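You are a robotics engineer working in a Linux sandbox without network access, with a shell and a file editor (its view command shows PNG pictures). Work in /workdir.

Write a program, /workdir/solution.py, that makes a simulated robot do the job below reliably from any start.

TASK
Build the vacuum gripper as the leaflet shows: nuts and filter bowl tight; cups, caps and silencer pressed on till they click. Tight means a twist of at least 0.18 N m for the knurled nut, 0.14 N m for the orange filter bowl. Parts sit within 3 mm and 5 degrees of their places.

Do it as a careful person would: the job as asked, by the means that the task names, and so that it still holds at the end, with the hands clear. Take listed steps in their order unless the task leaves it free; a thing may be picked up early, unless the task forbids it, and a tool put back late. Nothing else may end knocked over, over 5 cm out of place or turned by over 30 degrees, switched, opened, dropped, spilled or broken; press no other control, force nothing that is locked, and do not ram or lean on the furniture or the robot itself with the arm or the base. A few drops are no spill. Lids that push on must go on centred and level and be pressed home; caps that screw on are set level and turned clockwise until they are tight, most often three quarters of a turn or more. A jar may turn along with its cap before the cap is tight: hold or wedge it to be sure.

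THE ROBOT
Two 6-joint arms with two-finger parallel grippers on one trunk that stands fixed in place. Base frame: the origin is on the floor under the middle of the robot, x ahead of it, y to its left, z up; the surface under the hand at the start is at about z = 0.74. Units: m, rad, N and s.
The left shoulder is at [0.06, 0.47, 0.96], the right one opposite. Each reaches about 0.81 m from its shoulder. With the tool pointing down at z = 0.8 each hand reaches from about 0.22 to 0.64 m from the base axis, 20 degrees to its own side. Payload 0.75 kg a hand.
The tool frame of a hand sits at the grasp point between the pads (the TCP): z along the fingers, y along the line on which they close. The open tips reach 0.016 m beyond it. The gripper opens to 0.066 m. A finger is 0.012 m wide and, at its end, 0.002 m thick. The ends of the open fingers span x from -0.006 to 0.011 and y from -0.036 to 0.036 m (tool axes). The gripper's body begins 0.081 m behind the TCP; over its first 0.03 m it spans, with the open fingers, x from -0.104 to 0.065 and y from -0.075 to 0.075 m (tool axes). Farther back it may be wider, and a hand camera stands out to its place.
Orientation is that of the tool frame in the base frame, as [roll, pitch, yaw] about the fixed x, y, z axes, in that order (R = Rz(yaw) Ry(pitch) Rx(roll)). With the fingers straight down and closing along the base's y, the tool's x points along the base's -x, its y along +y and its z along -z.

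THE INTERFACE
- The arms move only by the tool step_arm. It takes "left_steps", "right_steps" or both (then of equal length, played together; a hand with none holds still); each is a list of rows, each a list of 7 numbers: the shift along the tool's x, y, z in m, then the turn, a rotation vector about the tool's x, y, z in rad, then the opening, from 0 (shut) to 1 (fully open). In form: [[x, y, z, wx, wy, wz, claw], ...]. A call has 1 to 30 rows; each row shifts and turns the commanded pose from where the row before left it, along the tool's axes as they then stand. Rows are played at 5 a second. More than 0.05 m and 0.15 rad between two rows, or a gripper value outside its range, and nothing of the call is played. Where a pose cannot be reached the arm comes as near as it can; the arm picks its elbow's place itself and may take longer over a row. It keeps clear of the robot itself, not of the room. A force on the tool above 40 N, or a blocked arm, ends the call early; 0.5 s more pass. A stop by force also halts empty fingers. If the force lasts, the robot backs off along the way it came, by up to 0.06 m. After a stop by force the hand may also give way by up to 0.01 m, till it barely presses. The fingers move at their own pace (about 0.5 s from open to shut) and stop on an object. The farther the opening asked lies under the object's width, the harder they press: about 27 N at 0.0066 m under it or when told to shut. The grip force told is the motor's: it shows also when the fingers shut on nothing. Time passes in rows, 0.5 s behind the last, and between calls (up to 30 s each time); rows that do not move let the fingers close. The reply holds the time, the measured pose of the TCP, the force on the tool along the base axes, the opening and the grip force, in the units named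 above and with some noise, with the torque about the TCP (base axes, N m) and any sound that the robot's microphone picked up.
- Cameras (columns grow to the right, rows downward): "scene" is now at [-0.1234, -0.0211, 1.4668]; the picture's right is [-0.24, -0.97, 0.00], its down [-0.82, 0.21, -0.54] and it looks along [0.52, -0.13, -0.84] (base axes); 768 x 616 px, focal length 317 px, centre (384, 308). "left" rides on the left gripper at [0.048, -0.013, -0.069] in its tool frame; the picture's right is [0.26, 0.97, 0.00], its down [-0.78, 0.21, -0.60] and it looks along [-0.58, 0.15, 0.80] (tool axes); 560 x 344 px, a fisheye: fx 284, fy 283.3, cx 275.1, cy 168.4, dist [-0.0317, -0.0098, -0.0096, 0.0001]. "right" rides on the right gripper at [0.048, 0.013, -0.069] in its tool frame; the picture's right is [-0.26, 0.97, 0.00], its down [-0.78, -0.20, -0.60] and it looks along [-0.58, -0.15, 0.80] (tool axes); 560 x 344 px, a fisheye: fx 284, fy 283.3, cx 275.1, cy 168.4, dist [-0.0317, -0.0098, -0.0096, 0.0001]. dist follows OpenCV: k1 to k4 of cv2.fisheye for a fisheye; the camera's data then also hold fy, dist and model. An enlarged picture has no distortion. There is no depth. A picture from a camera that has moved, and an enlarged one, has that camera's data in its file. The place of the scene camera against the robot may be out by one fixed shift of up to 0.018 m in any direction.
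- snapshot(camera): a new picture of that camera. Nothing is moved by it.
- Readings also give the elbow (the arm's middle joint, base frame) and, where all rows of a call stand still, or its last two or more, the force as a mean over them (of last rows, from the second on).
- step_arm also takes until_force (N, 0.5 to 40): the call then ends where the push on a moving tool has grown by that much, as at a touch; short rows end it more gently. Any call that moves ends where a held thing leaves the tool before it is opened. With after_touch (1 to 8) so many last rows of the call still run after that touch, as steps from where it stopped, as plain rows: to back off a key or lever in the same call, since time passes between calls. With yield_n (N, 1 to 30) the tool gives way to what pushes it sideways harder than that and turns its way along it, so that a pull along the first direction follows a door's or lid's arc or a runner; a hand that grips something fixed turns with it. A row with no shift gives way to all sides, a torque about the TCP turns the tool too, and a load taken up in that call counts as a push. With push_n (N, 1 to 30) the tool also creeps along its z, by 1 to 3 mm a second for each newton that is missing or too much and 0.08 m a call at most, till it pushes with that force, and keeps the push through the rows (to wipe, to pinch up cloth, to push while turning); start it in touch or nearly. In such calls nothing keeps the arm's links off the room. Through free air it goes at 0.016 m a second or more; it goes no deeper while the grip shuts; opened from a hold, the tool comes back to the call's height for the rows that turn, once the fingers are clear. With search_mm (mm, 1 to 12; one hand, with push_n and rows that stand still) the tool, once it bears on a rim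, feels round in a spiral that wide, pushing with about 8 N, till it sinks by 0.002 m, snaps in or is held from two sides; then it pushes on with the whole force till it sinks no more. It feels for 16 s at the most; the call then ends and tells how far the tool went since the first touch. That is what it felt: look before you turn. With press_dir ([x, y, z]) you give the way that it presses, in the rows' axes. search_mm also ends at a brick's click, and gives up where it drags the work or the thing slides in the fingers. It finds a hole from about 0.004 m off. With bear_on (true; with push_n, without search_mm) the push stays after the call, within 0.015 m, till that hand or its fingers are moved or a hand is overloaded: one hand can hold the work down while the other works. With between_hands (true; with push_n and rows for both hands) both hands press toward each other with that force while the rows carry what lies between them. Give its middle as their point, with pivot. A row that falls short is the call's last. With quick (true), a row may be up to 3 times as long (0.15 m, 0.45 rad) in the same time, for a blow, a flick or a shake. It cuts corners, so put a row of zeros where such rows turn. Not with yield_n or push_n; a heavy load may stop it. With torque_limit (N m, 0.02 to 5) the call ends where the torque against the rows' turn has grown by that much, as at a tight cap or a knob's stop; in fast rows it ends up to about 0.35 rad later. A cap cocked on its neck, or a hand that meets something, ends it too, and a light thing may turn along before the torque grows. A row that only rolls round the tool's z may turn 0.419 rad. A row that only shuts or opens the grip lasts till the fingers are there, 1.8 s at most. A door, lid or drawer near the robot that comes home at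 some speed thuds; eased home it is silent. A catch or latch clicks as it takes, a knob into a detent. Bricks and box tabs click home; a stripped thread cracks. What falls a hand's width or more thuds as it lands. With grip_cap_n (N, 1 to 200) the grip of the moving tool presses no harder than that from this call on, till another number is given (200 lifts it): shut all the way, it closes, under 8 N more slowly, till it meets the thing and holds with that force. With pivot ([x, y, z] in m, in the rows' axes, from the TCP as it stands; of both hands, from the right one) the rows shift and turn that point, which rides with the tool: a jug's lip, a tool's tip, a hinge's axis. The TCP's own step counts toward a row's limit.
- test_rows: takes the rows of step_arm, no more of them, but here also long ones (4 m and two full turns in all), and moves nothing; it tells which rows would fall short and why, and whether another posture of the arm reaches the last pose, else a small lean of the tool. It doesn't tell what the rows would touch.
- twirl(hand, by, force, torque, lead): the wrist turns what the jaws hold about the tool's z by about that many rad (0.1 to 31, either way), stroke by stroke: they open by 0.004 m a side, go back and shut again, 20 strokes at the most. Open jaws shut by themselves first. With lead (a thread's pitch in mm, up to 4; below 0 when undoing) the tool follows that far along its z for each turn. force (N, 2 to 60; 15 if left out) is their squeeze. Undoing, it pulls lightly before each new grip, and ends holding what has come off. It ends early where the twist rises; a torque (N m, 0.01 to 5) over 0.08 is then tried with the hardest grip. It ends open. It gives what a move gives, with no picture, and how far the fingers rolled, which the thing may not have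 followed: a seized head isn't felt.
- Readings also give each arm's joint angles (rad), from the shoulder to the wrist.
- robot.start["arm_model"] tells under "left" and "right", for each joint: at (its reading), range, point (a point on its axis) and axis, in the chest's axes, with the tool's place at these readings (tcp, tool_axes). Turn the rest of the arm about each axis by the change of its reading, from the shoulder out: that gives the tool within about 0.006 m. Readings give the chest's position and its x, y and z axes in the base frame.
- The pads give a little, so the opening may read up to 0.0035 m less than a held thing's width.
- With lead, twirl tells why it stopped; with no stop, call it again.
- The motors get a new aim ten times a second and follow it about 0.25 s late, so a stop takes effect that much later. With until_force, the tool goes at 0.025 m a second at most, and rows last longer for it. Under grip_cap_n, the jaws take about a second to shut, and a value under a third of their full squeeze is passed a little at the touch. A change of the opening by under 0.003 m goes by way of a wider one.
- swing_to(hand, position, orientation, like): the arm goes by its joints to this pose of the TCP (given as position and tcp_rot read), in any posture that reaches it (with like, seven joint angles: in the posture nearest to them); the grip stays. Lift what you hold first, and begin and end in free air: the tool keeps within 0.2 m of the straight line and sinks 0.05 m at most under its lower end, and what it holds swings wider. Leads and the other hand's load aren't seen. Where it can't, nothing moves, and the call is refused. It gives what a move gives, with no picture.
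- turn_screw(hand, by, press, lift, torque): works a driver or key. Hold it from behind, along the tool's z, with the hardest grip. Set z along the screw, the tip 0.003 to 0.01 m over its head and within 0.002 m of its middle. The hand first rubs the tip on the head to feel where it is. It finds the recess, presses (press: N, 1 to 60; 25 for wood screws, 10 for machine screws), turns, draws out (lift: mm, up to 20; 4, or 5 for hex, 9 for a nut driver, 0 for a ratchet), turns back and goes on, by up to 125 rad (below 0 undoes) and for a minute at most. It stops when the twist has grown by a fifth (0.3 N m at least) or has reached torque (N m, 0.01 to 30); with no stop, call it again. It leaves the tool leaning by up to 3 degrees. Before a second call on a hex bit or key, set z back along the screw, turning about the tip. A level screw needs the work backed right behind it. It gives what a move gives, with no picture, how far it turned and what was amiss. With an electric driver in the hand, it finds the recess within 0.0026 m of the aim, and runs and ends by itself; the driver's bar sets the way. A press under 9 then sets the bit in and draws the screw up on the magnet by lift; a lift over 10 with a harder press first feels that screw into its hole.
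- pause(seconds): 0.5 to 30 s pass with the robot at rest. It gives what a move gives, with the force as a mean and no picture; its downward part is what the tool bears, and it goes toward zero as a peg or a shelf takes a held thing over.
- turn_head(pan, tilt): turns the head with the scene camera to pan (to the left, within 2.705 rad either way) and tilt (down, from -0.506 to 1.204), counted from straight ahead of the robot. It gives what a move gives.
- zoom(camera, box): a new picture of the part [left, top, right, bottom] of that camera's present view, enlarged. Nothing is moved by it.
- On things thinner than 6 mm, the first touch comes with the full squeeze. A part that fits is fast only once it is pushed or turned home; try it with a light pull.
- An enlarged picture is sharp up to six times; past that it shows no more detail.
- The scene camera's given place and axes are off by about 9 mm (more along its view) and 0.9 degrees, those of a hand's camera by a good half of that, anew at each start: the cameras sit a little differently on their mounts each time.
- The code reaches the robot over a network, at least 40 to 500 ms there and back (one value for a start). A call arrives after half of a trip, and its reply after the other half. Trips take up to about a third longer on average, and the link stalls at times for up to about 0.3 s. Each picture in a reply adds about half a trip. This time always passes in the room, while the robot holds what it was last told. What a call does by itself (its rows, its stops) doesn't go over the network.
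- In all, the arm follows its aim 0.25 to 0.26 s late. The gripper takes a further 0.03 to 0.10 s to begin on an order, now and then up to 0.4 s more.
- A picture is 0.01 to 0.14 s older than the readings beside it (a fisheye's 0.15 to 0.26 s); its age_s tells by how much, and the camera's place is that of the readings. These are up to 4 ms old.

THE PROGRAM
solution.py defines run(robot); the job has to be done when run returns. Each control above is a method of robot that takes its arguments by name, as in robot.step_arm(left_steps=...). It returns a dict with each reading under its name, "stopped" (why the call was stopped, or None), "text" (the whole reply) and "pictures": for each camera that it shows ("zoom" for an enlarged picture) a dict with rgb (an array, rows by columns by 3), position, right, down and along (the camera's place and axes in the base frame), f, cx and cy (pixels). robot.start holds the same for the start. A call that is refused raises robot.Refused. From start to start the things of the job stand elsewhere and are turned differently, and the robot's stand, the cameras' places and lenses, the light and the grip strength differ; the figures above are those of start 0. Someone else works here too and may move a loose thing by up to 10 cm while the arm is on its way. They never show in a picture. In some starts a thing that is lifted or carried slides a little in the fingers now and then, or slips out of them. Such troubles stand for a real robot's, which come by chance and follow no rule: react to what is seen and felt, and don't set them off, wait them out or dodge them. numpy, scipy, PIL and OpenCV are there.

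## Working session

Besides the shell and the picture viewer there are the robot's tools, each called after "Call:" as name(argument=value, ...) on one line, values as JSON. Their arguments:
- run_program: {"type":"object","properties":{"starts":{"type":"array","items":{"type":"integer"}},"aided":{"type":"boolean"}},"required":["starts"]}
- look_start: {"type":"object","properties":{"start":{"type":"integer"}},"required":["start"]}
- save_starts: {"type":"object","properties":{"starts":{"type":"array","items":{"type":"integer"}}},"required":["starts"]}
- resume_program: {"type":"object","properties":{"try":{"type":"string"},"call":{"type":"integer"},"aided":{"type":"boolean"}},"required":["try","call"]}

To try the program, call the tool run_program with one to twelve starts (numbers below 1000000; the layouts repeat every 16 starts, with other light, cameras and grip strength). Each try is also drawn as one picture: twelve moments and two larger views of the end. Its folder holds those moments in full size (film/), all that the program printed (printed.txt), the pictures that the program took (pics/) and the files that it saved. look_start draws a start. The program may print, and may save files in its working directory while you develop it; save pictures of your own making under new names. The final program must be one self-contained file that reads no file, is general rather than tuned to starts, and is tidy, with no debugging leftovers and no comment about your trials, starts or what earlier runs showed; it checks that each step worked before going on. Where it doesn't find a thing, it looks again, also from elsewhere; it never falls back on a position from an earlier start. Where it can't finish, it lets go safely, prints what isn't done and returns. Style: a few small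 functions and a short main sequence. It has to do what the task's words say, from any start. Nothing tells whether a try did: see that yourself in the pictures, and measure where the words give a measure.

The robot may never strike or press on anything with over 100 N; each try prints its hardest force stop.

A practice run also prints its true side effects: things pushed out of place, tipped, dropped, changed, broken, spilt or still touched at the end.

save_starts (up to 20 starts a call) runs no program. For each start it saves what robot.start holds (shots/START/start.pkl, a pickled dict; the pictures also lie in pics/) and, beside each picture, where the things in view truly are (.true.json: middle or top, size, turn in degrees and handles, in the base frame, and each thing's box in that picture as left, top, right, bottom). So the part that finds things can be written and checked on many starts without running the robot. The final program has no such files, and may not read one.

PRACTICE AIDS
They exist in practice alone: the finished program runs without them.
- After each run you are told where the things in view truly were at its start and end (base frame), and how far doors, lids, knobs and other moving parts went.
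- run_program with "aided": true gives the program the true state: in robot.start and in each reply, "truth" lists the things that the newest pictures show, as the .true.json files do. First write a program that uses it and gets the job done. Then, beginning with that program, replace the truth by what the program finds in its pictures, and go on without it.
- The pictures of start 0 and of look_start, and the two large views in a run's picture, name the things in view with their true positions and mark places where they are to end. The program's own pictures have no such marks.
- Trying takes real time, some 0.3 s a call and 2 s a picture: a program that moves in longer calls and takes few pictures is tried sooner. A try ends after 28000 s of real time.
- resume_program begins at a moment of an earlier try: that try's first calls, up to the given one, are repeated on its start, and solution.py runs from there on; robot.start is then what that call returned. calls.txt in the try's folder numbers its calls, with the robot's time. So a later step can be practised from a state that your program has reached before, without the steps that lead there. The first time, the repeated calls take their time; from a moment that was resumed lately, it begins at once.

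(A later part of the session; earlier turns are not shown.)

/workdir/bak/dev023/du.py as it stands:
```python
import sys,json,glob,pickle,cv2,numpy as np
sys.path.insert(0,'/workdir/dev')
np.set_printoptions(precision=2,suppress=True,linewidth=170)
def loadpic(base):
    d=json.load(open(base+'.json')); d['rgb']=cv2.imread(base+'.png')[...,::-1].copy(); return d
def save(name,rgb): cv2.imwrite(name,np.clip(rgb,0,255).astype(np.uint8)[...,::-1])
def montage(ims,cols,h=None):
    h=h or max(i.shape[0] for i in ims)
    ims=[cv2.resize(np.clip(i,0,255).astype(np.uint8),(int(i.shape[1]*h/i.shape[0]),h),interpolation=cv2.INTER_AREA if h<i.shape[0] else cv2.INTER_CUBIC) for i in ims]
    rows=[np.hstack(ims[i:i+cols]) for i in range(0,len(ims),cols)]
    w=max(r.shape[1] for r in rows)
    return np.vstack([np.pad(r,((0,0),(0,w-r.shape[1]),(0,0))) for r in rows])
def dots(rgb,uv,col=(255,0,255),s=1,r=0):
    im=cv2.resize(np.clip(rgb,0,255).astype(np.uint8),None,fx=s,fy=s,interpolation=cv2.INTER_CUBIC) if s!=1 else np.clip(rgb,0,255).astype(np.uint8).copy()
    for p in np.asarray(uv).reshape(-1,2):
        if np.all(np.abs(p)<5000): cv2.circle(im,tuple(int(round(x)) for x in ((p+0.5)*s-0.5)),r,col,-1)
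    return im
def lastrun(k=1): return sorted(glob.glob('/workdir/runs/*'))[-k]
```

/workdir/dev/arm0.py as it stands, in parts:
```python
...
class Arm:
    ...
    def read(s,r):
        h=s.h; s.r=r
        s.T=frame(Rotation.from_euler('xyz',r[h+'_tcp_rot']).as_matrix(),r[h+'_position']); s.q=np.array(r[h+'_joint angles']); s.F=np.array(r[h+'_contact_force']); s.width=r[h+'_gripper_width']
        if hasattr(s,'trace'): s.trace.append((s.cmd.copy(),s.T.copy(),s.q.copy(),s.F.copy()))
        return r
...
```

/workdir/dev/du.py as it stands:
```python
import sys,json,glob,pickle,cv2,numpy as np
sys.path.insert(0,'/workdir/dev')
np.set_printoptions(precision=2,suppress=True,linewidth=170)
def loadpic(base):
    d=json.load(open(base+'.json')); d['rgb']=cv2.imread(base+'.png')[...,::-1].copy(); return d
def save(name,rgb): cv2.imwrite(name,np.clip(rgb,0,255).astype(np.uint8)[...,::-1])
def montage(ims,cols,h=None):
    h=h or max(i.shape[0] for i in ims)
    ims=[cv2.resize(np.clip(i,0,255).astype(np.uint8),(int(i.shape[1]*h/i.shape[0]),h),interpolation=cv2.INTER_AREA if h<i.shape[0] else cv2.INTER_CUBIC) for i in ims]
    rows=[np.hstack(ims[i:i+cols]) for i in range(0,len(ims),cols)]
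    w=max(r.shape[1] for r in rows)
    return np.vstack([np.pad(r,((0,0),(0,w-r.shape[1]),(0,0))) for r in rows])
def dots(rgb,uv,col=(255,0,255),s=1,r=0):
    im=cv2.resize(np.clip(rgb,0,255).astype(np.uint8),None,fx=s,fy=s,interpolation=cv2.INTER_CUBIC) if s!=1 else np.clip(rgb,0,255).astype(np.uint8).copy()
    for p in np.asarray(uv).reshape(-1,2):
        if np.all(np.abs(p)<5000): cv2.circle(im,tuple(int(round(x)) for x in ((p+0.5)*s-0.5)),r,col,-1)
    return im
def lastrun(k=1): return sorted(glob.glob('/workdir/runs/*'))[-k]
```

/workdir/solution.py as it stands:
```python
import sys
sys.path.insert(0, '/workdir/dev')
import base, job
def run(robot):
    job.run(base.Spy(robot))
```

```bash
cd /workdir/dev; cat bench.py survey.py plan.py
```

```text
from arm import *

# ---------------------------------------------------------------- what is on the bench

TURNS = np.arange(0, 2 * np.pi, np.pi / 24)
CELL = 0.004
MAP = np.arange(0.15, 0.95, CELL), np.arange(-0.8, 0.8, CELL)
TIGHT_SPOT = 20


class Part:
    def __init__(self, kind, pose):
        self.kind, self.pose, self.fast = kind, pose, not kind.twist

    @property
    def middle(self):
        return apply(self.pose, self.kind.solid.middle)

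    def post(self):
        """The upright cylinder that holds the part: x, y, radius, top."""
        solid, cos = self.kind.solid, abs(self.pose[2, 2])
        sin = np.sqrt(max(0, 1 - cos ** 2))
        return [*self.middle[:2], min(solid.reach, solid.radius + sin * solid.high / 2),
                self.middle[2] + cos * solid.high / 2 + sin * solid.radius]


def resting(kind, tilt, heading, spot):
    """The pose of a part that rests at this tilt with its middle over the spot."""
    R = about(2, heading) @ about(1, tilt)
    r, z = kind.solid.profile.T
    return frame(R, spot - R @ kind.solid.middle * [1, 1, 0] - UP * (z * np.cos(tilt) - r * np.sin(tilt)).min())


class Bench:
    """The plate, the parts and the room between them; `eye` is the pose of the scene camera."""

    def __init__(self, robot):
        self.robot, self.arms = robot, [Arm(robot, side) for side in ("left", "right")]
        self.plate = self.eye = self.overview = self.clearance = None
        self.loose, self.fitted, self.misses = [], [], []

    def empty_seats(self, kind):
        taken = [part.pose[:3, 3] for part in self.fitted if part.kind is kind]
        return [self.plate @ frame(None, p) for p in kind.seats if all(distance(apply(self.plate, p), q) > 0.02 for q in taken)]

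    def lacks(self, kind):
        return len(self.empty_seats(kind)) > sum(part.kind is kind for part in self.loose)

    def enter(self, part, clicked=False):
        """Count the part as fitted if it is down on a seat of its kind, else as loose."""
        for seat in self.empty_seats(part.kind):
            *aside, height = part.pose[:3, 3] - seat[:3, 3]
            down = clicked if part.kind.clicks else abs(height - part.kind.thread / 2) < part.kind.thread / 2 + 0.0025
            if down and np.hypot(*aside) < 0.003 + 0.005 * clicked and part.pose[2, 2] > 0.99 - 0.02 * clicked:
                part.pose = seat
                return self.fitted.append(part)
        self.loose.append(part)

    def solids(self, but=None):
        """The shapes on the plate, each with its place in the plate's frame."""
        return FITTINGS + [(part.kind.solid, (inv(self.plate) @ part.pose)[:3, 3]) for part in self.fitted if part is not but]

    def in_sight(self, eye, free, but=None):
        """A test for points in a camera's axes: whether they are `free` and nothing on the plate hides them."""
        T, tall = inv(self.plate) @ eye, [(solid, p) for solid, p in self.solids(but) if solid.high > MM]
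        return lambda P: free(P) & ~np.any([solid.hides(apply(T, P) - p, T[:3, 3] - p) for solid, p in tall], axis=0)

    def off_mat(self, P):
        return (np.abs(apply(inv(self.plate), P)[..., :2] - MAT_MIDDLE) - MAT_HALF).max(-1)

    def off_plate(self, P):
        """How far each point is from the plate and from the blocks that hold its corners."""
        beyond = np.abs(apply(inv(self.plate), P)[..., :2]) - PLATE_HALF
        return beyond.max(-1) - np.where(beyond.min(-1) > -0.036, 0.01, 0.003)

    def floor(self, P):
        return np.where(self.off_plate(P) < 0, PLATE_TOP, np.where(self.off_mat(P) < 0.002, MAT_TOP, TABLE_TOP))

    def off_clutter(self, P):
        """How far each point is from the big things that stand behind and beside the mat."""
        i, j = (np.clip(np.round((P[..., k] - axis[0]) / CELL).astype(int), 0, len(axis) - 1) for k, axis in enumerate(MAP))
        return self.clearance[i, j]

    def posts(self, but=None):
        """Everything that stands up, as upright cylinders: x, y, radius, top."""
        posts = [[*apply(self.plate, p)[:2], solid.radius, PLATE_TOP + solid.high] for solid, p in FITTINGS if solid.high > MM]
        posts += [[*apply(self.plate, [x, y, 0])[:2], radius, MAT_TOP + high] for x, y, radius, high in PEGS]
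        return np.array(posts + [part.post() for part in self.loose + self.fitted if part is not but])

    def room(self, hands, points, margins, but=None):
        """For each pose of the hand, by how much its points keep more than their margins from everything."""
        P = points @ hands[:, :3, :3].transpose(0, 2, 1) + hands[:, None, :3, 3]
        room = np.minimum(0.02, (self.off_clutter(P) + 0.1 * (P[..., 2] - TABLE_TOP) - margins).min(1, initial=1))
        n, p = np.nonzero(P[..., 2] < 0.84)
        P, margins = P[n, p], margins[p]
        np.minimum.at(room, n, P[:, 2] - self.floor(P) - margins)
        for x, y, radius, top in self.posts(but):
            near = np.nonzero(np.abs(P[:, 1] - y) < radius + 0.03)[0]
            beside = np.hypot(P[near, 0] - x, P[near, 1] - y) - radius - 0.002
            np.minimum.at(room, n[near], np.maximum(beside, P[near, 2] - top) - margins[near])
        return room

    def cost(self, arm, hands, width, but=None):
        """How unhandy each pose is: over TIGHT_SPOT where the arm or the hand only just manage, infinite beyond that."""
        flat = hands.reshape(-1, 4, 4)
        strain = np.maximum(arm.strain(flat), arm.strain(shifted(flat, 0.035 * UP)))
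        able, cost = (strain < 1.25) & (flat[:, 2, 2] < -0.42), np.full(len(flat), np.inf)
        room = self.room(flat[able], *hand_points(width, np.sign(arm.mount[1, 3])), but)
        tight = (strain[able] > 1) | (flat[able, 2, 2] > -0.5) | (room < 0)
        cost[able] = np.where(room > -0.003, strain[able] ** 2 + 2 * np.exp(-room.clip(-1, 1) / 0.003) + TIGHT_SPOT * tight, np.inf)
        return cost.reshape(hands.shape[:-2])
from bench import *

# ---------------------------------------------------------------- finding the parts


def ahead(P):
    return P[:, 2] > 0


def mosaic(robot, overview, corners, scale=5):
    """The scene camera's view of these points, pieced together from enlarged pictures."""
    size = np.array(overview.rgb.shape[1::-1])
    uv = np.clip(overview.project(corners), 0, size - 1)
    low, high, tile = uv.min(0), uv.max(0), size / scale
    view = copy.copy(overview)
    view.f, view.c, view.smooth = scale * overview.f, scale * (overview.c - low), {}
    view.rgb = np.zeros((*(scale * (high - low))[::-1].astype(int), 3), np.float32)
    for corner in grid(*(np.linspace(a, max(a, b - t), int((b - a) / (t - 2)) + 1) for a, b, t in zip(low, high, tile))):
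        part = View(robot.zoom(camera="scene", box=np.r_[corner, corner + tile].tolist())["pictures"]["zoom"])
        samples = grid(*(np.arange(4, n - 4, 8.0) for n in size))
        gain = overview.colours(overview.project(part.rays(samples))).mean(0) / part.colours(samples).mean(0)
        k = view.f / part.f
        cv2.warpAffine(np.float32(part.rgb * gain), np.column_stack([np.diag(k), view.c - k * part.c]), view.rgb.shape[1::-1],
                       view.rgb, borderMode=cv2.BORDER_TRANSPARENT)
    return view


def hues(rgb):
    r, g, b = np.moveaxis(np.log(rgb + 4.0), -1, 0)
    return np.stack([r - g, b - g, g - np.log(MAT_COLOUR[1] + 4)], -1)


def map_clutter(bench):
    """For each cell of the table, how far it is from anything big that stands behind or beside the mat."""
    cells = grid(*MAP, [0]).reshape(len(MAP[0]), -1, 3)
    seen, off_mat = hues(top_view(bench.overview, bench.eye, TABLE_TOP, *MAP)), bench.off_mat(cells)
    table = np.median(seen[(off_mat > 0.015) & (off_mat < 0.04)], axis=0)
    other = np.linalg.norm((seen - table) / [0.08, 0.08, 0.22], axis=2) > 1
    big = np.uint8(other & (off_mat > 0.015) & (cells[..., 0] > bench.plate[0, 3] - 0.18))
    for operation, size in ((cv2.MORPH_CLOSE, 3), (cv2.MORPH_CLOSE, 11), (cv2.MORPH_OPEN, 17)):
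        big = cv2.morphologyEx(big, operation, np.ones((size, size)))
    return cv2.distanceTransform(1 - big, cv2.DIST_L2, 5) * CELL


def oddness(bench, part):
    """How unusual it is for a loose part to lie like this: tipped over, off the mat, or not on what is under it."""
    cos, floor = part.pose[2, 2], bench.floor(part.middle)
    lowest = part.pose[2, 3] + (part.kind.solid.profile @ [-np.sqrt(max(0, 1 - cos ** 2)), cos]).min()
    propped = 0.3 < abs(cos) < 0.995 and floor != TABLE_TOP and part.kind is not CUP
    return (0.08 * sum([cos < 0.995, cos < -0.3, propped]) + 0.15 * sum([floor == PLATE_TOP, abs(lowest - floor) > 0.004])
            + 0.03 * (floor == TABLE_TOP) + 8 * max(0, bench.off_mat(part.middle)) ** 2)


def fit_part(view, eye, kind, pose, span, free):
    """The part as it fits the picture best, sought up to `span` aside of this pose, and the share of its edges found."""
    to_eye = inv(eye)
    offsets = steps(span, max(0.0006, span / 12, 1.5 * distance(pose[:3, 3], eye[:3, 3]) / view.f[0]))
    moves = shifts_in(to_eye[:3, :3], offsets, offsets, [0])
    doubt = doubt_in(to_eye[:3, :3], [0.003, 0.003, 0.0015], [0.01 if abs(pose[2, 2]) > 0.995 else 0.12] * 3)
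    seen, share, _ = seek_shape(view, kind.solid.edges, to_eye @ pose, moves, doubt, free)
    pose = eye @ seen
    if kind.either_way and pose[:3, 2] @ [0.3, 0, 1] < 0:
        pose = pose @ frame(about(0, np.pi), 2 * kind.solid.middle)
    return Part(kind, pose), share


def fit_on_seat(view, eye, kind, seat, free):
    """The part as it fits the picture best at any height over the seat, and the share of its edges found."""
    to_eye = inv(eye)
    moves = shifts_in(to_eye[:3, :3], [0], [0], steps(0.002, 0.0005))
    doubt = doubt_in(to_eye[:3, :3], [0.0004, 0.0004, 0.0015], [0.01] * 3)
    fits = [seek_shape(view, kind.solid.edges, to_eye @ shifted(seat, height * UP), moves, doubt, free)
            for height in np.arange(0, kind.rim + 0.002, 0.004)]
    seen, share, _ = max(fits, key=lambda fit: fit[1])
    return Part(kind, eye @ seen), share


def ways_to_lie(bench, kind, start, ray, tilts):
    """The poses in which a part that is seen from `start` along the ray may rest on the plate, the mat or the table."""
    poses = []
    for floor, tilt in grid([PLATE_TOP, MAT_TOP, TABLE_TOP], [tilt for tilt in tilts if tilt < 2 or not kind.either_way]):
        spot = start + ray * (Part(kind, resting(kind, tilt, 0, floor * UP)).middle[2] - start[2]) / ray[2]
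        if floor in bench.floor(spot + grid([-0.008, 0.008], [-0.008, 0.008], [0])):
            poses += [resting(kind, tilt, heading, np.r_[spot[:2], floor]) for heading in (TURNS[::3] if tilt % np.pi else [0])]
    return poses


def make_out(bench, view, eye, kind, ray, span, sure, free, guesses=()):
    """The part on this ray and the share of its edges found; short of the share `sure`, tilted poses are tried too."""
    def merit(fit):
        edges = kind.solid.edges((inv(fit[0].pose) @ eye)[:3, 3], MM)[0]
        return np.sqrt(len(edges)) * (fit[1] - 0.2 - oddness(bench, fit[0]))

    fits = [fit_part(view, eye, kind, pose, span, free) for pose in guesses]
    for tilts in ([0, np.pi], [0.38, 0.84, 1.48, 2.5]):
        fits += [fit_part(view, eye, kind, pose, span, free) for pose in ways_to_lie(bench, kind, eye[:3, 3], ray, tilts)]
        part, share = max(fits, key=merit, default=(None, 0.0))
        if share > sure:
            break
    return part, share


def covered(view, P):
    """The pixels within the outline of these points."""
    return cv2.fillConvexPoly(np.zeros(view.rgb.shape[:2], np.uint8), cv2.convexHull(np.int32(view.project(P))), 1) > 0


def standing_out(bench, view, eye, free, scale):
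    """The picture's hues, and how much each pixel differs from the ground about it and is none of the bench's own."""
    to_eye = inv(eye) @ bench.plate
    mat = apply(to_eye, grid(steps(0.36, 0.02), MAT_MIDDLE[1] + steps(0.12, 0.02), [MAT_TOP - PLATE_TOP]))
    mat = view.project(mat[view.holds(view.project(mat)) & free(mat)])
    rgb = cv2.GaussianBlur(view.rgb, (0, 0), 1) * np.float32(MAT_COLOUR / np.median(view.colours(mat), axis=0))
    ground = cv2.medianBlur(np.uint8(np.clip(rgb / 2, 0, 255)), 2 * int(0.04 * scale) + 1) * 2.0
    seen = hues(rgb)
    odd = np.clip(np.linalg.norm((seen - hues(ground)) / [0.1, 0.1, 0.12], axis=2) - 0.6, 0, 1)
    posts = [(solid.radius, p, solid.high) for solid, p in bench.solids()]
    posts += [(radius, [x, y, MAT_TOP - PLATE_TOP], high) for x, y, radius, high in PEGS]
    for corners in [np.vstack([p + about(2, TURNS) @ [r, 0, z] for z in (0, high)]) for r, p, high in posts]:
        odd[covered(view, apply(to_eye, corners))] = 0
    odd[covered(view, apply(to_eye, LABEL)) & (np.abs(seen[..., :2]).max(2) < 0.11)] = 0
    return seen, odd


def spots(kind, seen, odd, scale):
    """The middles of the patches that are like this kind in colour and size, the clearest first, and how clear each is."""
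    beyond = np.maximum(kind.colour[:, 0] - seen, seen - kind.colour[:, 1]) / [0.08, 0.08, 0.15]
    like = cv2.resize(np.float32(odd * np.clip(1 - beyond.max(2), 0, 1)), None, fx=0.5, fy=0.5, interpolation=cv2.INTER_AREA)
    size = 0.2 * kind.solid.reach * scale
    peaks = cv2.GaussianBlur(like, (0, 0), size) - 1.5 * cv2.GaussianBlur(like, (0, 0), 3 * size)
    v, u = np.nonzero((peaks == cv2.dilate(peaks, np.ones((4 * int(size) + 1,) * 2))) & (peaks > 0.1))
    return sorted(zip(peaks[v, u], 2 * np.column_stack([u, v]) + 0.5), key=lambda spot: -spot[0])


def candidates(bench, view, eye, kind, patches, free):
    """Possible parts of this kind, each with its merit: on a seat that should be empty, or lying about."""
    found, seats = [], bench.empty_seats(kind)
    for seat in seats:
        column = view.project(apply(inv(eye) @ seat, kind.solid.middle + np.outer(np.linspace(0, kind.rim, 9), UP)))
        if any(distance(column, uv).min() < 15 for _, uv in patches):
            part, share = fit_on_seat(view, eye, kind, seat, bench.in_sight(eye, free))
            found.append((1.5 * share, part))
    for contrast, uv in patches[:len(seats) + 8]:
        if sum(merit > 1.15 for merit, _ in found) >= len(seats):
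            break
        ray = eye[:3, :3] @ view.rays(uv)
        if free(view.rays(uv)[None] * 0.3)[0] and bench.off_clutter(eye[:3, 3] + ray * (0.755 - eye[2, 3]) / ray[2]) > 0:
            part, share = make_out(bench, view, eye, kind, ray, 0.5 * kind.solid.reach, 0.68, free)
            if share:
                missed = sum(distance(part.middle, miss) < 0.015 for miss in bench.misses)
                found.append((contrast + share - oddness(bench, part) - 0.2 * missed, part))
                part.dbg = (round(float(contrast), 2), round(float(share), 2))  # dev
    return found


def find_parts(bench, view, eye, free):
    """Enter the parts that are still lacking and that the picture shows."""
    scale = view.f[0] * -eye[2, 2] / (eye[2, 3] - MAT_TOP)
    seen, odd = standing_out(bench, view, eye, free, scale)
    found = [one for kind in filter(bench.lacks, KINDS) for one in candidates(bench, view, eye, kind, spots(kind, seen, odd, scale), free)]
    bench.dbg = found  # dev
    for merit, part in sorted(found, key=lambda one: -one[0]):
        apart = (distance(part.middle, other.middle) > 0.7 * (part.kind.solid.reach + other.kind.solid.reach) for other in bench.loose)
        if merit > 0.7 and bench.lacks(part.kind) and all(apart):
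            bench.enter(part)
from survey import *

# ---------------------------------------------------------------- choosing holds

LEANS = steps(2.4, 0.1)
JAW_ROOM = 0.014


def hold_costs(bench, arm, part, leans=LEANS, jaw_room=JAW_ROOM):
    """The hand's poses round the part, by the lean of the fingers to its axis and their turn about it, and their costs."""
    R, width = tool_axes(TURNS, np.array(leans)[:, None]), part.kind.width + jaw_room
    hands = part.pose @ frame(R, UP * part.kind.hold - PAD * R[..., 2])
    tips = np.einsum("...ij,pj->...pi", hands[..., :3, :], grid([-0.005, 0.005], [-width / 2, width / 2], [0.0163], [1]))
    lift = np.clip((bench.floor(tips) + 0.0015 - tips[..., 2]).max(-1), 0, 0.004)
    hands[..., 2, 3] += lift
    return hands, bench.cost(arm, hands, width, part) + 2 * (1 + hands[..., 2, 2]) + 6 * hands[..., 2, 1] ** 2 + 300 * lift


def lean_costs(bench, part, jaw_room=JAW_ROOM):
    """For each arm and lean, the cost of the handiest hold on the part."""
    return np.array([hold_costs(bench, arm, part, LEANS, jaw_room)[1].min(1) for arm in bench.arms])


def best_hold(bench, arm, part, lean, near=None):
    hands, cost = hold_costs(bench, arm, part, [lean])
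    if near is not None:
        cost = cost + 3 - np.einsum("...ij,ij", hands[..., :3, :3], near[:3, :3])
    if not np.isfinite(cost.min()):
        raise Trouble(f"there is no hold on the {part.kind.name}")
    return hands[0, cost.argmin()]


def free_spots(bench, kind):
    """Clear places on the mat: one handy for both arms, and one for each."""
    places = apply(bench.plate, grid(steps(0.36, 0.01), MAT_MIDDLE[1] + steps(0.12, 0.01), [MAT_TOP - PLATE_TOP]))
    posts = bench.posts()
    clear = np.minimum((distance(places[:, None, :2], posts[:, :2]) - posts[:, 2]).min(1), bench.off_plate(places))
    crowded = 8 * np.maximum(0, 0.055 + kind.solid.radius - clear)
    left, right = (distance(places[:, :2], arm.shoulder[:2]) for arm in bench.arms)
    return [places[(crowded + off).argmin()] for off in (np.maximum(left, right), abs(left - 0.46), abs(right - 0.46))]


def next_move(bench, parts, goals):
    """Of the handiest way to bring one of the parts to one of the goals, the first move: part, arm, lean and where to."""
    kind, poses = parts[0].kind, list(goals)
    here = np.array([lean_costs(bench, part) for part in parts])
    costs = [lean_costs(bench, Part(kind, goal), 0.008) for goal in goals]
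    for tilt, headings, good_enough in ((0, [], 5), (0, [0], TIGHT_SPOT), (np.pi / 2, TURNS[::4], np.inf)):
        stops = [resting(kind, tilt, heading, spot) for spot in free_spots(bench, kind) for heading in headings]
        poses, costs = poses + stops, costs + [lean_costs(bench, Part(kind, stop)) for stop in stops]
        onward = np.where(np.arange(len(poses)) < len(goals), 0, np.inf)
        between = (np.array(costs)[:, None] + costs).min((2, 3)) + 3
        for _ in range(3):
            onward = np.minimum(onward, (between + onward).min(1))
        total = here[:, None] + costs + onward[:, None, None]
        if total.min() < good_enough:
            part, place, arm, lean = np.unravel_index(total.argmin(), total.shape)
            bench.last_cost = total.min()  # dev
            return parts[part], bench.arms[arm], LEANS[lean], poses[place]
    raise Trouble(f"neither hand can bring the {kind.name} to its place")


def hand_for(bench, arm, pose, near=None):
    """The handiest pose of the hand that puts its load at this pose, turned any way about its own axis."""
    hands = pose @ frame(about(2, np.arange(0, 2 * np.pi, 0.03))) @ inv(arm.held)
    cost = bench.cost(arm, hands, arm.load.kind.width + 0.008) + 6 * hands[:, 2, 1] ** 2
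    if near is not None:
        cost += 100 * (3 - np.einsum("nij,ij->n", hands[:, :3, :3], near[:3, :3]))
    if not np.isfinite(cost.min()):
        raise Trouble(f"the {arm.load.kind.name} sits badly in the hand")
    return hands[cost.argmin()]


def turning_arc(bench, part):
    """The arm, and the poses of its hand, for the handiest clockwise stroke round a part on its thread."""
    options = []
    for arm in bench.arms:
        hands, cost = hold_costs(bench, arm, part, steps(1.0, 0.1), 0.018)
        for length in range(4, 26, 2):
            arcs = (np.arange(len(TURNS))[:, None] - np.arange(length)) % len(TURNS)
            total = cost[:, arcs].mean(2) + 16 / length
            lean, start = np.unravel_index(total.argmin(), total.shape)
            options.append((total.min(), arm, hands[lean, arcs[start]]))
    total, arm, arc = min(options, key=lambda option: option[0])
    if not np.isfinite(total):
        raise Trouble(f"neither hand can turn the {part.kind.name}")
    return arm, arc


def viewpoint(bench, arm, p, turn, tilt, roll, away):
    """A pose of the hand, as near these angles as is handy, from which its camera sees p just beyond the fingertips."""
    angles = grid(turn + steps(0.4, 0.2), tilt + steps(0.4, 0.1), [roll])
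    R = tool_axes(np.arctan2(*(p - arm.shoulder)[1::-1]) + angles[:, 0], angles[:, 1], roll)
    hands = frame(R, p - R @ apply(arm.mount, away * unit([0, -0.24, 1])))
    cost = bench.cost(arm, shifted(hands, -0.03 * UP), WIDE_OPEN) + 10 * ((angles - [turn, tilt, roll]) ** 2).sum(1)
    return hands[cost.argmin()] if cost.min() < TIGHT_SPOT else None
```

```bash
cd /workdir/dev; cat look.py job.py base.py
```

```text
from plan import *

def log(*a): pass  # dev
def show(*a): pass  # dev
def truth(*a): return ''  # dev
def traced(arm): return ''  # dev
def checkpoint(*a): pass  # dev
def keep(*a): pass  # dev
# ---------------------------------------------------------------- looking

PLATE_VIEWS = [(0, 0.4, 0, 0.24), (0.6, 0.5, 0.5, 0.21), (-0.6, 0.5, -0.5, 0.21), (0, 0.2, 1.5, 0.19), (0, 0.2, -1.5, 0.19),
               (0, 0.7, 0, 0.2)]


def give_way_to(bench, arm):
    for other in bench.arms:
        if other is not arm:
            other.park()


def find_fingers(arm):
    """Find how the camera sits on the hand."""
    for roll in (0, 0.8, -0.8, 1.6):
        arm.swing(arm.parking @ frame(about(2, roll)))
        arm.grip(0.04)
        mount, share = fit_fingers(arm.zoom((275, 172), 330), arm.width, arm.mount)
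        log('fingers', share, mount[:3, 3] * 1000)  # dev
        if share > 0.7:
            arm.mount, arm.opening = mount, WIDE_OPEN
            return arm.park()
    raise Trouble(f"the {arm.side} camera does not show its fingers")


def find_bench(bench):
    """Find the plate, which sets the bench's frame, and the big things round the mat."""
    for pan, tilt in ((0, 0.9), (0.2, 0.8), (-0.2, 1.0), (0, 0.7)):
        bench.robot.turn_head(pan=pan, tilt=tilt)
        bench.overview = View(bench.robot.snapshot(camera="scene")["pictures"]["scene"])
        guess = find_plate(bench.overview)
        middle, half = bench.overview.project(guess[:3, 3]), np.array(bench.overview.rgb.shape[1::-1]) / 12
        view = View(bench.robot.zoom(camera="scene", box=np.r_[middle - half, middle + half].tolist())["pictures"]["zoom"])
        seen, share, _ = seek_plate(view, guess, FITTINGS, 0.015, 0.025)
        log('plate', share, (view.T @ seen)[:3, 3])  # dev
        if share > 0.6:
            plate = view.T @ seen
            bench.plate = frame(about(2, np.arctan2(plate[1, 0], plate[0, 0])), [*plate[:2, 3], PLATE_TOP])
            bench.eye = bench.plate @ inv(seen)
            bench.clearance = map_clutter(bench)
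            return
    raise Trouble("the plate is not to be seen")


def look_at_plate(bench, arm, off=0.0):
    """Take a picture, and learn from the plate in it where the hand is; the guess may be `off` by this angle."""
    view, guess, solids = arm.snapshot(), inv(arm.eye) @ bench.plate, bench.solids()
    seen, share, doubt = fit_edges(view, lambda eye: plate_edges(eye, 0.0012, solids), guess, [6, 5, 4, 3, 2, 1.5, 1, 1],
                                   [0.005] * 3 + [0.03] * 3, arm.sees_past_load)
    if off or share < 0.5:
        seen, share, doubt = seek_plate(view, guess, solids, max(off, 0.03), max(off, 0.03) / 5, arm.sees_past_load)
    x = gap(arm.hand, bench.plate @ inv(seen) @ inv(arm.mount)); log('  plate view', round(share, 2), x[:3] * 1000, np.degrees(x[3:]))  # dev
    show(view, 'plate', plate_edges(inv(seen)[:3, 3], 0.002, solids)[0], seen, guess)  # dev
    if share > 0.5:
        arm.learn(bench.plate, seen, 3 * doubt)
    return view, share > 0.5


def calibrate(bench):
    """Let each arm learn where its fingers really are, by looking at the plate from several sides."""
    near, far = sorted(bench.arms, key=lambda arm: distance(arm.shoulder, bench.plate[:3, 3]))
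    for arm in (near, far):
        arm.errors[:3], arm.front, views = near.errors[:3], bench.plate[0, 3] + 0.05, 0
        for wish in 2 * PLATE_VIEWS:
            hand = viewpoint(bench, arm, bench.plate[:3, 3], *wish)
            if hand is not None and views < 6:
                arm.travel(hand)
                views += look_at_plate(bench, arm, 0.05 if views else 0.15)[1]
        log('cal', views, arm.errors * 1000)  # dev
        arm.park()
        if views < 3:
            raise Trouble(f"the {arm.side} camera does not show the plate")


def follow_plate(bench, view):
    """Keep the bench's frame on the plate, should the scene camera show that the mat has slid."""
    to_eye, offsets = inv(bench.eye), steps(0.012, 0.001)
    seen, share, _ = seek_shape(view, lambda eye, step: plate_edges(eye, step, bench.solids()), to_eye @ bench.plate,
                                shifts_in(to_eye[:3, :3], offsets, offsets, [0]),
                                doubt_in(to_eye[:3, :3], [0.003, 0.003, 1e-4], [1e-3, 1e-3, 0.01]), ahead)
    slide = bench.plate @ inv(bench.eye @ seen)
    log('  plate slid', round(share, 2), gap(bench.plate, bench.eye @ seen) * 1000)  # dev
    if share > 0.4 and distance(apply(slide, bench.plate[:3, 3]), bench.plate[:3, 3]) > 0.001:
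        bench.eye = slide @ bench.eye
        for arm in bench.arms:
            arm.errors[:6] = gap(MIDDLE, slide @ arm.foot(arm.errors) @ MIDDLE)


def take_stock(bench):
    """See what is fitted and what lies about: with the scene camera, and with the hands for what that does not show."""
    view = mosaic(bench.robot, bench.overview, apply(inv(bench.eye) @ bench.plate, grid([-0.52, 0.52], [-0.25, 0.26], [-0.02])))
    follow_plate(bench, view)
    keep(bench, view)  # dev
    for part in list(bench.fitted):
        on_top = max((other for other in bench.fitted if distance(other.pose[:2, 3], part.pose[:2, 3]) < 0.01),
                     key=lambda other: KINDS.index(other.kind))
        share = fit_on_seat(view, bench.eye, part.kind, part.pose, bench.in_sight(bench.eye, ahead, part))[1]
        log('  fitted', part.kind.name, part is on_top, round(share, 2))  # dev
        if part is on_top and share < 0.22:
            bench.fitted.remove(part)
    bench.loose = []
    find_parts(bench, view, bench.eye, ahead)
    show(view, 'stock', np.vstack([np.zeros((1, 3))] + [apply(p.pose, p.kind.solid.edges((inv(p.pose) @ bench.eye)[:3, 3], MM)[0]) for p in bench.loose + bench.fitted]), inv(bench.eye), inv(bench.eye))  # dev
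    log('stock', len(bench.fitted), len(bench.loose), [(p.kind.name, getattr(p, 'dbg', 0), round(p.pose[2, 2], 2)) for p in bench.loose if p.pose[2, 2] < .99 or sum(getattr(p, 'dbg', [0])) < 1.1])  # dev
    for x in (0.0, -0.25, 0.25, -0.1, 0.1, -0.4, 0.4):
        place = apply(bench.plate, [x, 0, 0])
        arm = min(bench.arms, key=lambda arm: distance(arm.shoulder, place))
        hand = viewpoint(bench, arm, place, 0, 0.1, 0, 0.22)
        if hand is not None and any(map(bench.lacks, KINDS)):
            give_way_to(bench, arm)
            arm.travel(hand)
            find_parts(bench, arm.snapshot(), arm.eye, arm.sees)
            log('  sweep', x, len(bench.loose))  # dev


def look_at_part(bench, arm, part):
    """Find the part near where it should be, however it lies."""
    view = arm.close_up(part.middle, part.kind.solid.reach + 0.016)
    seen, share = make_out(bench, view, arm.eye, part.kind, unit(part.middle - arm.eye[:3, 3]), 0.012, 0.7,
                           bench.in_sight(arm.eye, arm.sees), [part.pose])
    log('  part view', round(share, 2), (seen.middle - part.middle) * 1000, part.pose[:3, 2], seen.pose[:3, 2], truth(bench, seen))  # dev
    show(view, 'part', part.kind.solid.edges((inv(seen.pose) @ arm.eye)[:3, 3], MM)[0], inv(arm.eye) @ seen.pose, inv(arm.eye) @ seen.pose)  # dev
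    if share < 0.45:
        bench.misses.append(part.middle)
        raise Trouble(f"the {part.kind.name} is not where it was")
    part.pose = seen.pose


def look_at_seat(bench, arm, kind, seat):
    """The part as it sits over its seat."""
    look_at_plate(bench, arm)
    view = arm.close_up(apply(seat, kind.solid.middle + UP * kind.rim / 2), kind.solid.reach + kind.rim / 2 + 0.005)
    others = copy.copy(bench)
    others.fitted = [part for part in bench.fitted if part.pose is not seat]
    part, share = fit_on_seat(view, arm.eye, kind, seat, others.in_sight(arm.eye, arm.sees))
    log('  seat view', round(share, 2), (part.pose[:3, 3] - seat[:3, 3]) * 1000, truth(bench, part))  # dev
    show(view, 'seat', kind.solid.edges((inv(part.pose) @ arm.eye)[:3, 3], MM)[0], inv(arm.eye) @ part.pose, inv(arm.eye) @ seat)  # dev
    if share < 0.4:
        raise Trouble(f"the {kind.name} is not on its seat")
    return part


def has_slid(arm, view):
    """Whether the edges of the part in the hand have moved since it was last found there."""
    T = inv(arm.mount) @ arm.held
    P, D = arm.load.kind.solid.edges(inv(T)[:3, 3], MM)
    P, D = apply(T, P), D @ T[:3, :3].T
    uv, normals = edge_normals(view, P[arm.sees(P)], D[arm.sees(P)])
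    (then, sure_then), (now, sure_now) = (nearest_edges(v, uv, normals, 2.5) for v in (arm.last_view, view))
    log('  moved', round(np.average(abs(now - then) > 1, weights=sure_then * sure_now + 1e-6), 2))  # dev
    return np.average(abs(now - then) > 1, weights=sure_then * sure_now + 1e-6) > 0.4


def look_at_load(arm, view):
    """Find how the part sits between the fingers; a shift or a turn is believed only if it fits clearly better."""
    if not arm.holds(arm.load.kind):
        raise Trouble(f"the {arm.load.kind.name} is not in the hand")
    if arm.last_view is not None and not has_slid(arm, view):
        return
    to_eye, merits, fits = inv(arm.mount), [], []
    pads = to_eye @ frame(None, UP * PAD)
    for shift, turn, odds in ((0, 0, 0), (0.009, 0, 0.06), (0.009, 0.3, 0.16)):
        slips = grid(steps(shift * 2 / 3, 0.00075), steps(shift, 0.00075), steps(turn, 0.075))
        moves = pads @ frame(about(1, slips[:, 2]), slips[:, [0, 0, 1]] * [1, 0, 1]) @ inv(pads)
        doubt = doubt_in(to_eye[:3, :3], [7e-4, 3e-4, 6e-4] if shift == 0 else [0.002, 3e-4, 0.002], [0.003, 0.003 + turn / 30, 0.003])
        seen, share, _ = seek_shape(view, arm.load.kind.solid.edges, to_eye @ arm.held, moves, doubt, arm.sees)
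        merits.append(share - odds)
        fits.append(arm.mount @ seen)
    x = gap(arm.held, fits[np.argmax(merits)]); log('  load view', np.array(merits), x[:3] * 1000, np.degrees(x[3:]))  # dev
    seen = to_eye @ fits[np.argmax(merits)]; show(view, 'load', arm.load.kind.solid.edges(inv(seen)[:3, 3], MM)[0], seen, to_eye @ arm.held)  # dev
    arm.held, arm.last_view = fits[np.argmax(merits)], view
from look import *

# ---------------------------------------------------------------- handling parts

PECKS = np.array([(0, 0, 0), (0, 0, 0), (1, 0, 0), (-1, 0, 0), (0, 1, 0), (0, -1, 0), (2, 0, 0), (-2, 0, 0)]) * 0.0013


def hover(bench, arm, hand):
    """A pose clear of everything near, from which the fingers point at their place in the given pose."""
    posts = bench.posts()
    height = max(0.82, hand[2, 3] + 0.04, *posts[distance(posts[:, :2], hand[:2, 3]) < 0.14, 3] + 0.04)
    return arm.raised(shifted(hand, -hand[:3, 2] * min(0.12, (hand[2, 3] - height) / hand[2, 2])), height)


def straddle(arm, hand):
    """Bring the open fingers down from above to either side of a part."""
    arm.move(arm.raised(hand, arm.hand[2, 3]), shifted(hand, 0.028 * UP), pace=0.1)
    arm.settle(shifted(hand, 0.02 * UP), 0.002)
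    left = arm.lower(shifted(hand, 0.001 * UP), 0.007)
    log('  straddle', traced(arm))  # dev
    if left > 0.004:
        raise Trouble("the fingers met something on their way down")


def pick(bench, arm, part, lean):
    """Take the part up; give False if, seen from near, it lies so differently that this hold will not do."""
    kind, axis, hand = part.kind, part.pose[:3, 2], best_hold(bench, arm, part, lean)
    give_way_to(bench, arm)
    arm.opening, arm.sounds = kind.width + JAW_ROOM, ""
    arm.travel(hover(bench, arm, hand))
    look_at_part(bench, arm, part)
    if axis @ part.pose[:3, 2] < 0.98 or hold_costs(bench, arm, part, [lean])[1].min() > lean_costs(bench, part).min() + TIGHT_SPOT / 2:
        return False
    planned, hand = hand, best_hold(bench, arm, part, lean, hand)
    if np.linalg.norm(gap(planned, hand)[3:]) > 0.5:
        arm.travel(hover(bench, arm, hand))
    straddle(arm, hand)
    arm.grip(0)
    log('  width', arm.width, 'held', apply(inv(arm.hand) @ part.pose, UP * kind.hold) * 1000)  # dev
    if not arm.holds(kind):
        raise Trouble(f"the fingers missed the {kind.name}")
    grip = inv(arm.hand) @ part.pose @ frame(None, UP * kind.hold)
    grip = nudge(grip, np.r_[0, -grip[1, 3], 0, turn_between(grip[:3, 2], grip[:3, 2] * [1, 0, 1])])
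    arm.load, arm.held, arm.last_view = part, grip @ frame(None, -UP * kind.hold), None
    bench.loose.remove(part)
    arm.lift(0.02, 0.06)
    look_at_load(arm, arm.snapshot())
    return True


def let_go(arm):
    """Stop pressing, open the fingers and draw them off; give the part, at the pose where it was left."""
    part = arm.load
    part.pose = arm.hand @ arm.held
    arm.play([arm.q + arm.sag + DRAG * [0, 0.7, 0, 0, 0, 0]])
    arm.grip(part.kind.width + 0.008)
    arm.load = None
    arm.lift(0.04)
    return part


def set_down(bench, arm, pose):
    hand = hand_for(bench, arm, pose)
    arm.travel(arm.raised(hand, hand[2, 3] + 0.03))
    look_at_load(arm, arm.snapshot())
    hand = hand_for(bench, arm, pose, hand)
    arm.settle(shifted(hand, 0.012 * UP), 0.003)
    arm.lower(shifted(hand, -0.003 * UP), 0.004, 0.004)
    log('  set down', traced(arm))  # dev
    part = let_go(arm)
    part.pose = shifted(pose, (part.middle - Part(part.kind, pose).middle) * [1, 1, 0])
    bench.loose.append(part)


def fetch(bench, parts, goals):
    """Get one of the parts into a hand that can bring it to a goal, by way of the mat if need be; give arm and goal."""
    for _ in range(7):
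        part, arm, lean, pose = next_move(bench, parts, goals)
        final = any(pose is goal for goal in goals)
        log(bench.robot.n, round(bench.robot.clock), part.kind.name, arm.side, round(lean, 1), 'final' if final else 'relay', apply(inv(bench.plate), part.middle)[:2] * 1000, (inv(bench.plate) @ pose)[:2, 3] * 1000, round(bench.last_cost, 1))  # dev
        if pick(bench, arm, part, lean):
            if final:
                return arm, pose
            set_down(bench, arm, pose)
        parts = [part]
    raise Trouble(f"the {parts[0].kind.name} does not come to hand")


def put_aside(bench, part):
    set_down(bench, *fetch(bench, [part], [resting(part.kind, 0, 0, spot) for spot in free_spots(bench, part.kind)]))


def clear_the_way(bench):
    """Put aside, while they can still be gripped, the parts that the growing gripper or a neighbour would hem in."""
    for part in [part for part in bench.loose if bench.off_plate(part.middle) > 0]:
        later, step = copy.copy(bench), KINDS.index(part.kind)
        later.fitted = [Part(kind, bench.plate @ frame(None, p)) for kind in KINDS[:step + 1] for p in kind.seats]
        later.loose = [other for other in bench.loose if KINDS.index(other.kind) >= step]
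        if lean_costs(later, part).min() < TIGHT_SPOT:
            continue
        for other in sorted(bench.loose, key=lambda other: distance(other.middle, part.middle))[1:3]:
            if distance(other.middle, part.middle) < 0.06 and lean_costs(bench, other).min() < TIGHT_SPOT < lean_costs(bench, part).min():
                put_aside(bench, other)
        put_aside(bench, part)


def line_up(bench, arm, seat):
    """Lower the load onto its fitting, trying a little to each side if it stops on the rim; give the hand's pose at home."""
    kind, hand = arm.load.kind, hand_for(bench, arm, seat)
    arm.travel(arm.raised(hand, hand[2, 3] + kind.clear + 0.014))
    for peck in PECKS:
        look_at_load(arm, look_at_plate(bench, arm)[0])
        log('  over seat', (apply(inv(bench.plate) @ arm.hand @ arm.held, np.zeros(3)) * 1000).round(1), truth(bench, Part(kind, arm.hand @ arm.held)))  # dev
        hand = hand_for(bench, arm, shifted(seat, peck), hand)
        arm.lower(shifted(hand, UP * (kind.rim - 0.006)), 0.003)
        log('  enter', traced(arm))  # dev
        if arm.clicked or -arm.miss(hand)[2] < kind.rim - 0.0025:
            return hand
        log('  NOT IN', arm.miss(hand)[:3] * 1000)  # dev
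        arm.lift(kind.clear - kind.rim + 0.012, 0.05)
    raise Trouble(f"the {kind.name} does not go onto its fitting")


def put_on(bench, arm, seat):
    kind, hand = arm.load.kind, line_up(bench, arm, seat)
    if kind.clicks:
        arm.lower(shifted(hand, -0.01 * UP), 0.002, 0.014)
    else:
        arm.lower(shifted(hand, UP * (kind.thread - 0.003)), 0.005, 0.005)
    log('  home', arm.miss(hand)[:3] * 1000, arm.sounds, traced(arm))  # dev
    part = let_go(arm)
    if not arm.clicked:
        part = look_at_seat(bench, arm, kind, seat)
    bench.enter(part, arm.clicked)
    if part in bench.loose:
        raise Trouble(f"the {kind.name} is not down on its seat")


def stroke(arm, kind, arc, piece):
    """Grip, turn along the arc a piece at a time till it gets hard, let go and return.

    Gives the angle, and the twist that the part bore: by how much the wrist's torque fell as the fingers opened."""
    arm.grip(0)
    if not arm.holds(kind):
        raise Trouble(f"the fingers missed the {kind.name}")
    tr = f'{arm.width * 1000:.1f}'  # dev
    for start in range(1, len(arc), piece):
        done = arc[:start + piece]
        arm.move(*shifted(done[start:], -0.002 * UP))
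        twist = arm.torque[2]
        m = arm.miss(done[-1]); tr += f' ({twist:.2f} {np.degrees(m[5]):.1f} xy{np.hypot(*m[:2]) * 1000:.1f} z{m[2] * 1000:.0f} F{np.hypot(*arm.force[:2]):.0f})'  # dev
        if twist > kind.twist + 0.08:
            break
    arm.grip(kind.width + 0.018)
    twist -= arm.torque[2]
    tr += f' open {np.degrees(arm.miss(done[-1])[5]):.1f}'  # dev
    arm.move(*done[-2:0:-3], arc[0], quick=True)
    arm.allow(arc[0], 0.5)
    log('  stroke', len(done) - 1, 'twist', round(twist, 2), tr, 'back', (arm.miss(arc[0])[:3] * 1000).round(1))  # dev
    return (len(done) - 1) * TURNS[1], twist


def screw_tight(bench, part):
    """Turn the part clockwise till it bears its twist in two grips running, and see that it is then home."""
    checkpoint(bench, 'screw')  # dev
    kind, (arm, arc) = part.kind, turning_arc(bench, part)
    log(bench.robot.n, round(bench.robot.clock), 'screw', kind.name, arm.side, len(arc), 'lean', np.arccos(min(1, -arc[0][2, 2])).round(2))  # dev
    give_way_to(bench, arm)
    arm.opening, arm.sounds = kind.width + 0.018, ""
    arm.travel(arm.raised(arc[0], arc[0][2, 3] + 0.05))
    height = look_at_seat(bench, arm, kind, part.pose).pose[2, 3] - part.pose[2, 3]
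    straddle(arm, shifted(arc[0], UP * np.clip(height - 0.002, 0, 0.006)))
    firm = 0
    while firm < (2 if height < 0.001 else 5) and height > -2.5 * PITCH:
        angle, twist = stroke(arm, kind, shifted(arc, UP * np.clip(height - 0.002, 0, 0.006)), 3 if height < 0.0025 else len(arc))
        height, firm = height - PITCH * angle / (2 * np.pi), (firm + 1) * (twist > 1.15 * kind.twist)
    log('  height by count', round(height * 1000, 2))  # dev
    arm.lift(0.045)
    if look_at_seat(bench, arm, kind, part.pose).pose[2, 3] - part.pose[2, 3] > 0.002 or firm < 2:
        raise Trouble(f"the {kind.name} has not come tight")
    part.fast = True


# ---------------------------------------------------------------- the job


def fit_all(bench, kind):
    """Fit all parts of one kind, the far row first so that the hand need not reach over finished ones."""
    while True:
        for part in bench.fitted:
            if not part.fast:
                screw_tight(bench, part)
        seats, parts = bench.empty_seats(kind), [part for part in bench.loose if part.kind is kind]
        if not seats:
            return
        if not parts:
            raise Trouble(f"no {kind.name} is to be seen")
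        checkpoint(bench, kind.name)  # dev
        row = [seat for seat in seats if (inv(seats[0]) @ seat)[1, 3] > -0.03]
        put_on(bench, *fetch(bench, parts, row))


def put_down_anyhow(bench, arm):
    kind = arm.load.kind
    for tilt, heading, spot in itertools.product((0, np.pi / 2, np.pi), TURNS[::6], free_spots(bench, kind)):
        with contextlib.suppress(Trouble):
            if arm.load and arm.holds(kind):
                set_down(bench, arm, resting(kind, tilt, heading, spot))


def stand_back(bench):
    """Put down whatever is held, and take both arms out of the way."""
    for arm in bench.arms:
        if arm.load:
            put_down_anyhow(bench, arm)
        arm.load = None
        arm.grip(max(arm.opening, arm.width + 0.008))
        arm.park()


def undone(bench):
    return ([f"{kind.name} not fitted" for kind in KINDS for _ in bench.empty_seats(kind)]
            + [f"{part.kind.name} not tight" for part in bench.fitted if not part.fast])


def build(bench):
    """Work through the leaflet; after any trouble, and at the end, stand back and see how things are."""
    least, fruitless = np.inf, 0
    while fruitless < 7:
        try:
            stand_back(bench)
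            take_stock(bench)
            if not undone(bench):
                return
            clear_the_way(bench)
            for kind in KINDS:
                fit_all(bench, kind)
        except (Trouble, bench.robot.Refused) as trouble:
            print(f"Looking again, because {trouble}.")
            log('TROUBLE', bench.robot.n, trouble, __import__('traceback').format_exc()[-500:] if 'step' in str(trouble) or 'row' in str(trouble) else '')  # dev
        left = len(undone(bench)) + sum(len(bench.empty_seats(kind)) for kind in KINDS)
        least, fruitless = min(least, left), 0 if left < least else fruitless + 1


def run(robot):
    bench = Bench(robot)
    try:
        for arm in bench.arms:
            find_fingers(arm)
        find_bench(bench)
        calibrate(bench)
        build(bench)
    except (Trouble, robot.Refused) as trouble:
        print(f"Giving up, because {trouble}.")
    with contextlib.suppress(Trouble, robot.Refused):
        stand_back(bench)
    left = undone(bench) if bench.plate is not None else ["everything"]
    print("Not done: " + ", ".join(left) + "." if left else "The vacuum gripper is built.")
"""Dev harness: logs, overlays, checkpoints."""
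import job, look
from job import *
import pickle,time,os,glob,du,traceback
LOG=open('log.txt','w'); os.makedirs('ov',exist_ok=True); os.makedirs('cp',exist_ok=True); SPY=[]
def log(*a): print(*a,file=LOG,flush=True)
def show(view,name,P,T,T0):
    k=1 if name=='stock' else 2
    du.save(f'ov/{SPY[0].n:04d}_{name}.jpg',du.dots(du.dots(view.rgb,view.project(apply(T0,P)),(255,255,0),k),(view.project(apply(T,P))+.5)*k-.5,(255,0,255)))
def traced(arm):
    t=' '.join('('+' '.join(f'{v*1000:.1f}' if i<4 else f'{v*1000:.0f}' for i,v in enumerate(x[:3] if len(x)==6 else x))+')' for x in arm.trace); arm.trace.clear(); return t
TP=pickle.load(open('/workdir/dev/trueplates.pkl','rb')); TP[8]=frame(about(2,-np.pi/2),[0.485,-0.07,PLATE_TOP])
START=int(''.join(c for c in os.getcwd().split('start')[-1].split('_')[0] if c.isdigit()) or 0)
def truth(b,part):
    c=[t for t in b.robot.truth or [] if t['name'].split()[-1]==part.kind.name.split()[-1]]
    if not c: return ''
    P=TP[START%16]; mine=apply(inv(b.plate),part.middle)
    t=min(c,key=lambda t:np.linalg.norm(apply(inv(P),t['centre'])-mine)); p=apply(inv(P),t['centre'])
    return f"| true foot {p*1000-[0,0,part.kind.solid.high*500]} err {(mine-p)*1000} tilt {t['tilt']} yaw {t['yaw']}"
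class Pk(pickle.Pickler):
    def persistent_id(s,o): return 'robot' if isinstance(o,Spy) else KINDS.index(o) if isinstance(o,Kind) else None
class Un(pickle.Unpickler):
    def persistent_load(s,i): return SPY[0] if i=='robot' else KINDS[i]
def checkpoint(b,name):
    b.overview.smooth={}; b.dbg=None
    Pk(open(f'cp/{b.robot.n:04d}_{name.split()[-1]}.pkl','wb')).dump(b)
def keep(b,view):
    v=copy.copy(view); v.smooth={}; v.rgb=np.uint8(np.clip(v.rgb,0,255)); b.overview.smooth={}; b.dbg=None
    Pk(open(f'cp/{b.robot.n:04d}_stock.pkl','wb')).dump((b,v))
for m in (job,look): m.log,m.show,m.truth,m.traced,m.checkpoint,m.keep=log,show,truth,traced,checkpoint,keep
np.set_printoptions(precision=2,suppress=True,linewidth=200,legacy='1.25')
class Spy:
    def __init__(s,robot): s.robot=robot; s.start=robot.start; s.Refused=robot.Refused; s.n=0; s.truth=None; s.clock=0; SPY.append(s)
    def __getattr__(s,name):
        def call(**kw):
            try: r=getattr(s.robot,name)(**kw)
            except s.Refused as e: s.n+=1; log('   # REFUSED',s.n,name,e); raise
            s.n+=1; s.clock=r.get('clock',s.clock)
            if r.get('truth'): s.truth=r['truth']['things'] if isinstance(r['truth'],dict) else r['truth']
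            lines=[l for l in r['text'].split('\n') if l.strip() and not any(l.startswith(k) for k in ('left_','right_','clock','chest','head pan','left joints','right joints','stopped in','stops so far'))]
            if 'heard' in r['text'] or name not in ('snapshot','zoom') and (r.get('stopped') or lines): log('   #',s.n,name,{k:v for k,v in kw.items() if not isinstance(v,list) and k!='hand'},(r.get('stopped') or '')[:300],'|',' '.join(lines)[:400])
            return r
        return call
def resume(robot,path):
    robot=Spy(robot); robot.n=int(os.path.basename(path)[:4]); return Un(open(path,'rb')).load()
```

```bash
cd /workdir; cat > dev/build.py <<'EOF'
"""Concatenate the dev modules into one file."""
import re,sys
DOC='''"""Builds the vacuum gripper of the leaflet: filter cartridge, bowl, spacers, nuts, caps, silencer and cups, in that order.

The plate sets the frame of the job. Each arm learns its own errors by looking at the plate; the parts are found by
fitting their turned shapes to the edges in the pictures."""

'''
out=DOC
for m in 'geo model sight arm bench survey plan look job'.split():
    lines=[l for l in open(f'/workdir/dev/{m}.py').read().split('\n') if not l.rstrip().endswith('# dev') and not re.match(r'from (geo|model|sight|arm|bench|survey|plan|look) import',l)]
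    out+='\n'.join(lines).strip('\n')+'\n\n\n'
out=re.sub(r'\n{4,}','\n\n\n',out).rstrip('\n')+'\n'
open(sys.argv[1] if len(sys.argv)>1 else '/workdir/built.py','w').write(out)
print(len(out.split('\n')),'lines; longest',max(map(len,out.split('\n'))))
EOF
python3 dev/build.py; cp solution.py dev/wrapper.py.txt; python3 -m pyflakes built.py 2>&1 | head; ls runs | tail -8; python3 dev/ov.py runs/023_start1 0531_part 0571_seat 0575_part 0604_part 0611_part 0641_seat; cat dev/ov.py
```

```text
1479 lines; longest 139
python3.13: No module named pyflakes
022_start0
022_start3
022_start4
022_start5
023_start0
023_start1
023_start10
023_start3
import sys; sys.path.insert(0,'/workdir/dev')
from du import *
r=glob.glob('/workdir/runs/'+sys.argv[1])[0]; ims=[]
for n in sys.argv[2:]:
    f=glob.glob(f'{r}/ov/{n.zfill(4) if n.isdigit() else n}*')[0]; im=cv2.imread(f)[...,::-1]
    if 'load' in f: im=im[40:400,380:740]
    im=cv2.resize(im,(int(im.shape[1]*360/im.shape[0]),360),interpolation=cv2.INTER_AREA).copy(); cv2.putText(im,f.split('/')[-1][:-4],(4,14),0,0.5,(255,0,0),1); ims.append(im)
save('/tmp/a.png',montage(ims,4 if len(ims)>6 else 3))Traceback (most recent call last):
  File "/workdir/dev/ov.py", line 3, in <module>
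    r=glob.glob('/workdir/runs/'+sys.argv[1])[0]; ims=[]
      ~~~~~~~~~~~~~~~~~~~~~~~~~~~~~~~~~~~~~~~^^^
IndexError: list index out of range
```

```bash
cd /workdir; python3 dev/ov.py 023_start1 0531_part 0571_seat 0575_part 0604_part 0611_part 0641_seat
```

```text
(no output)
```

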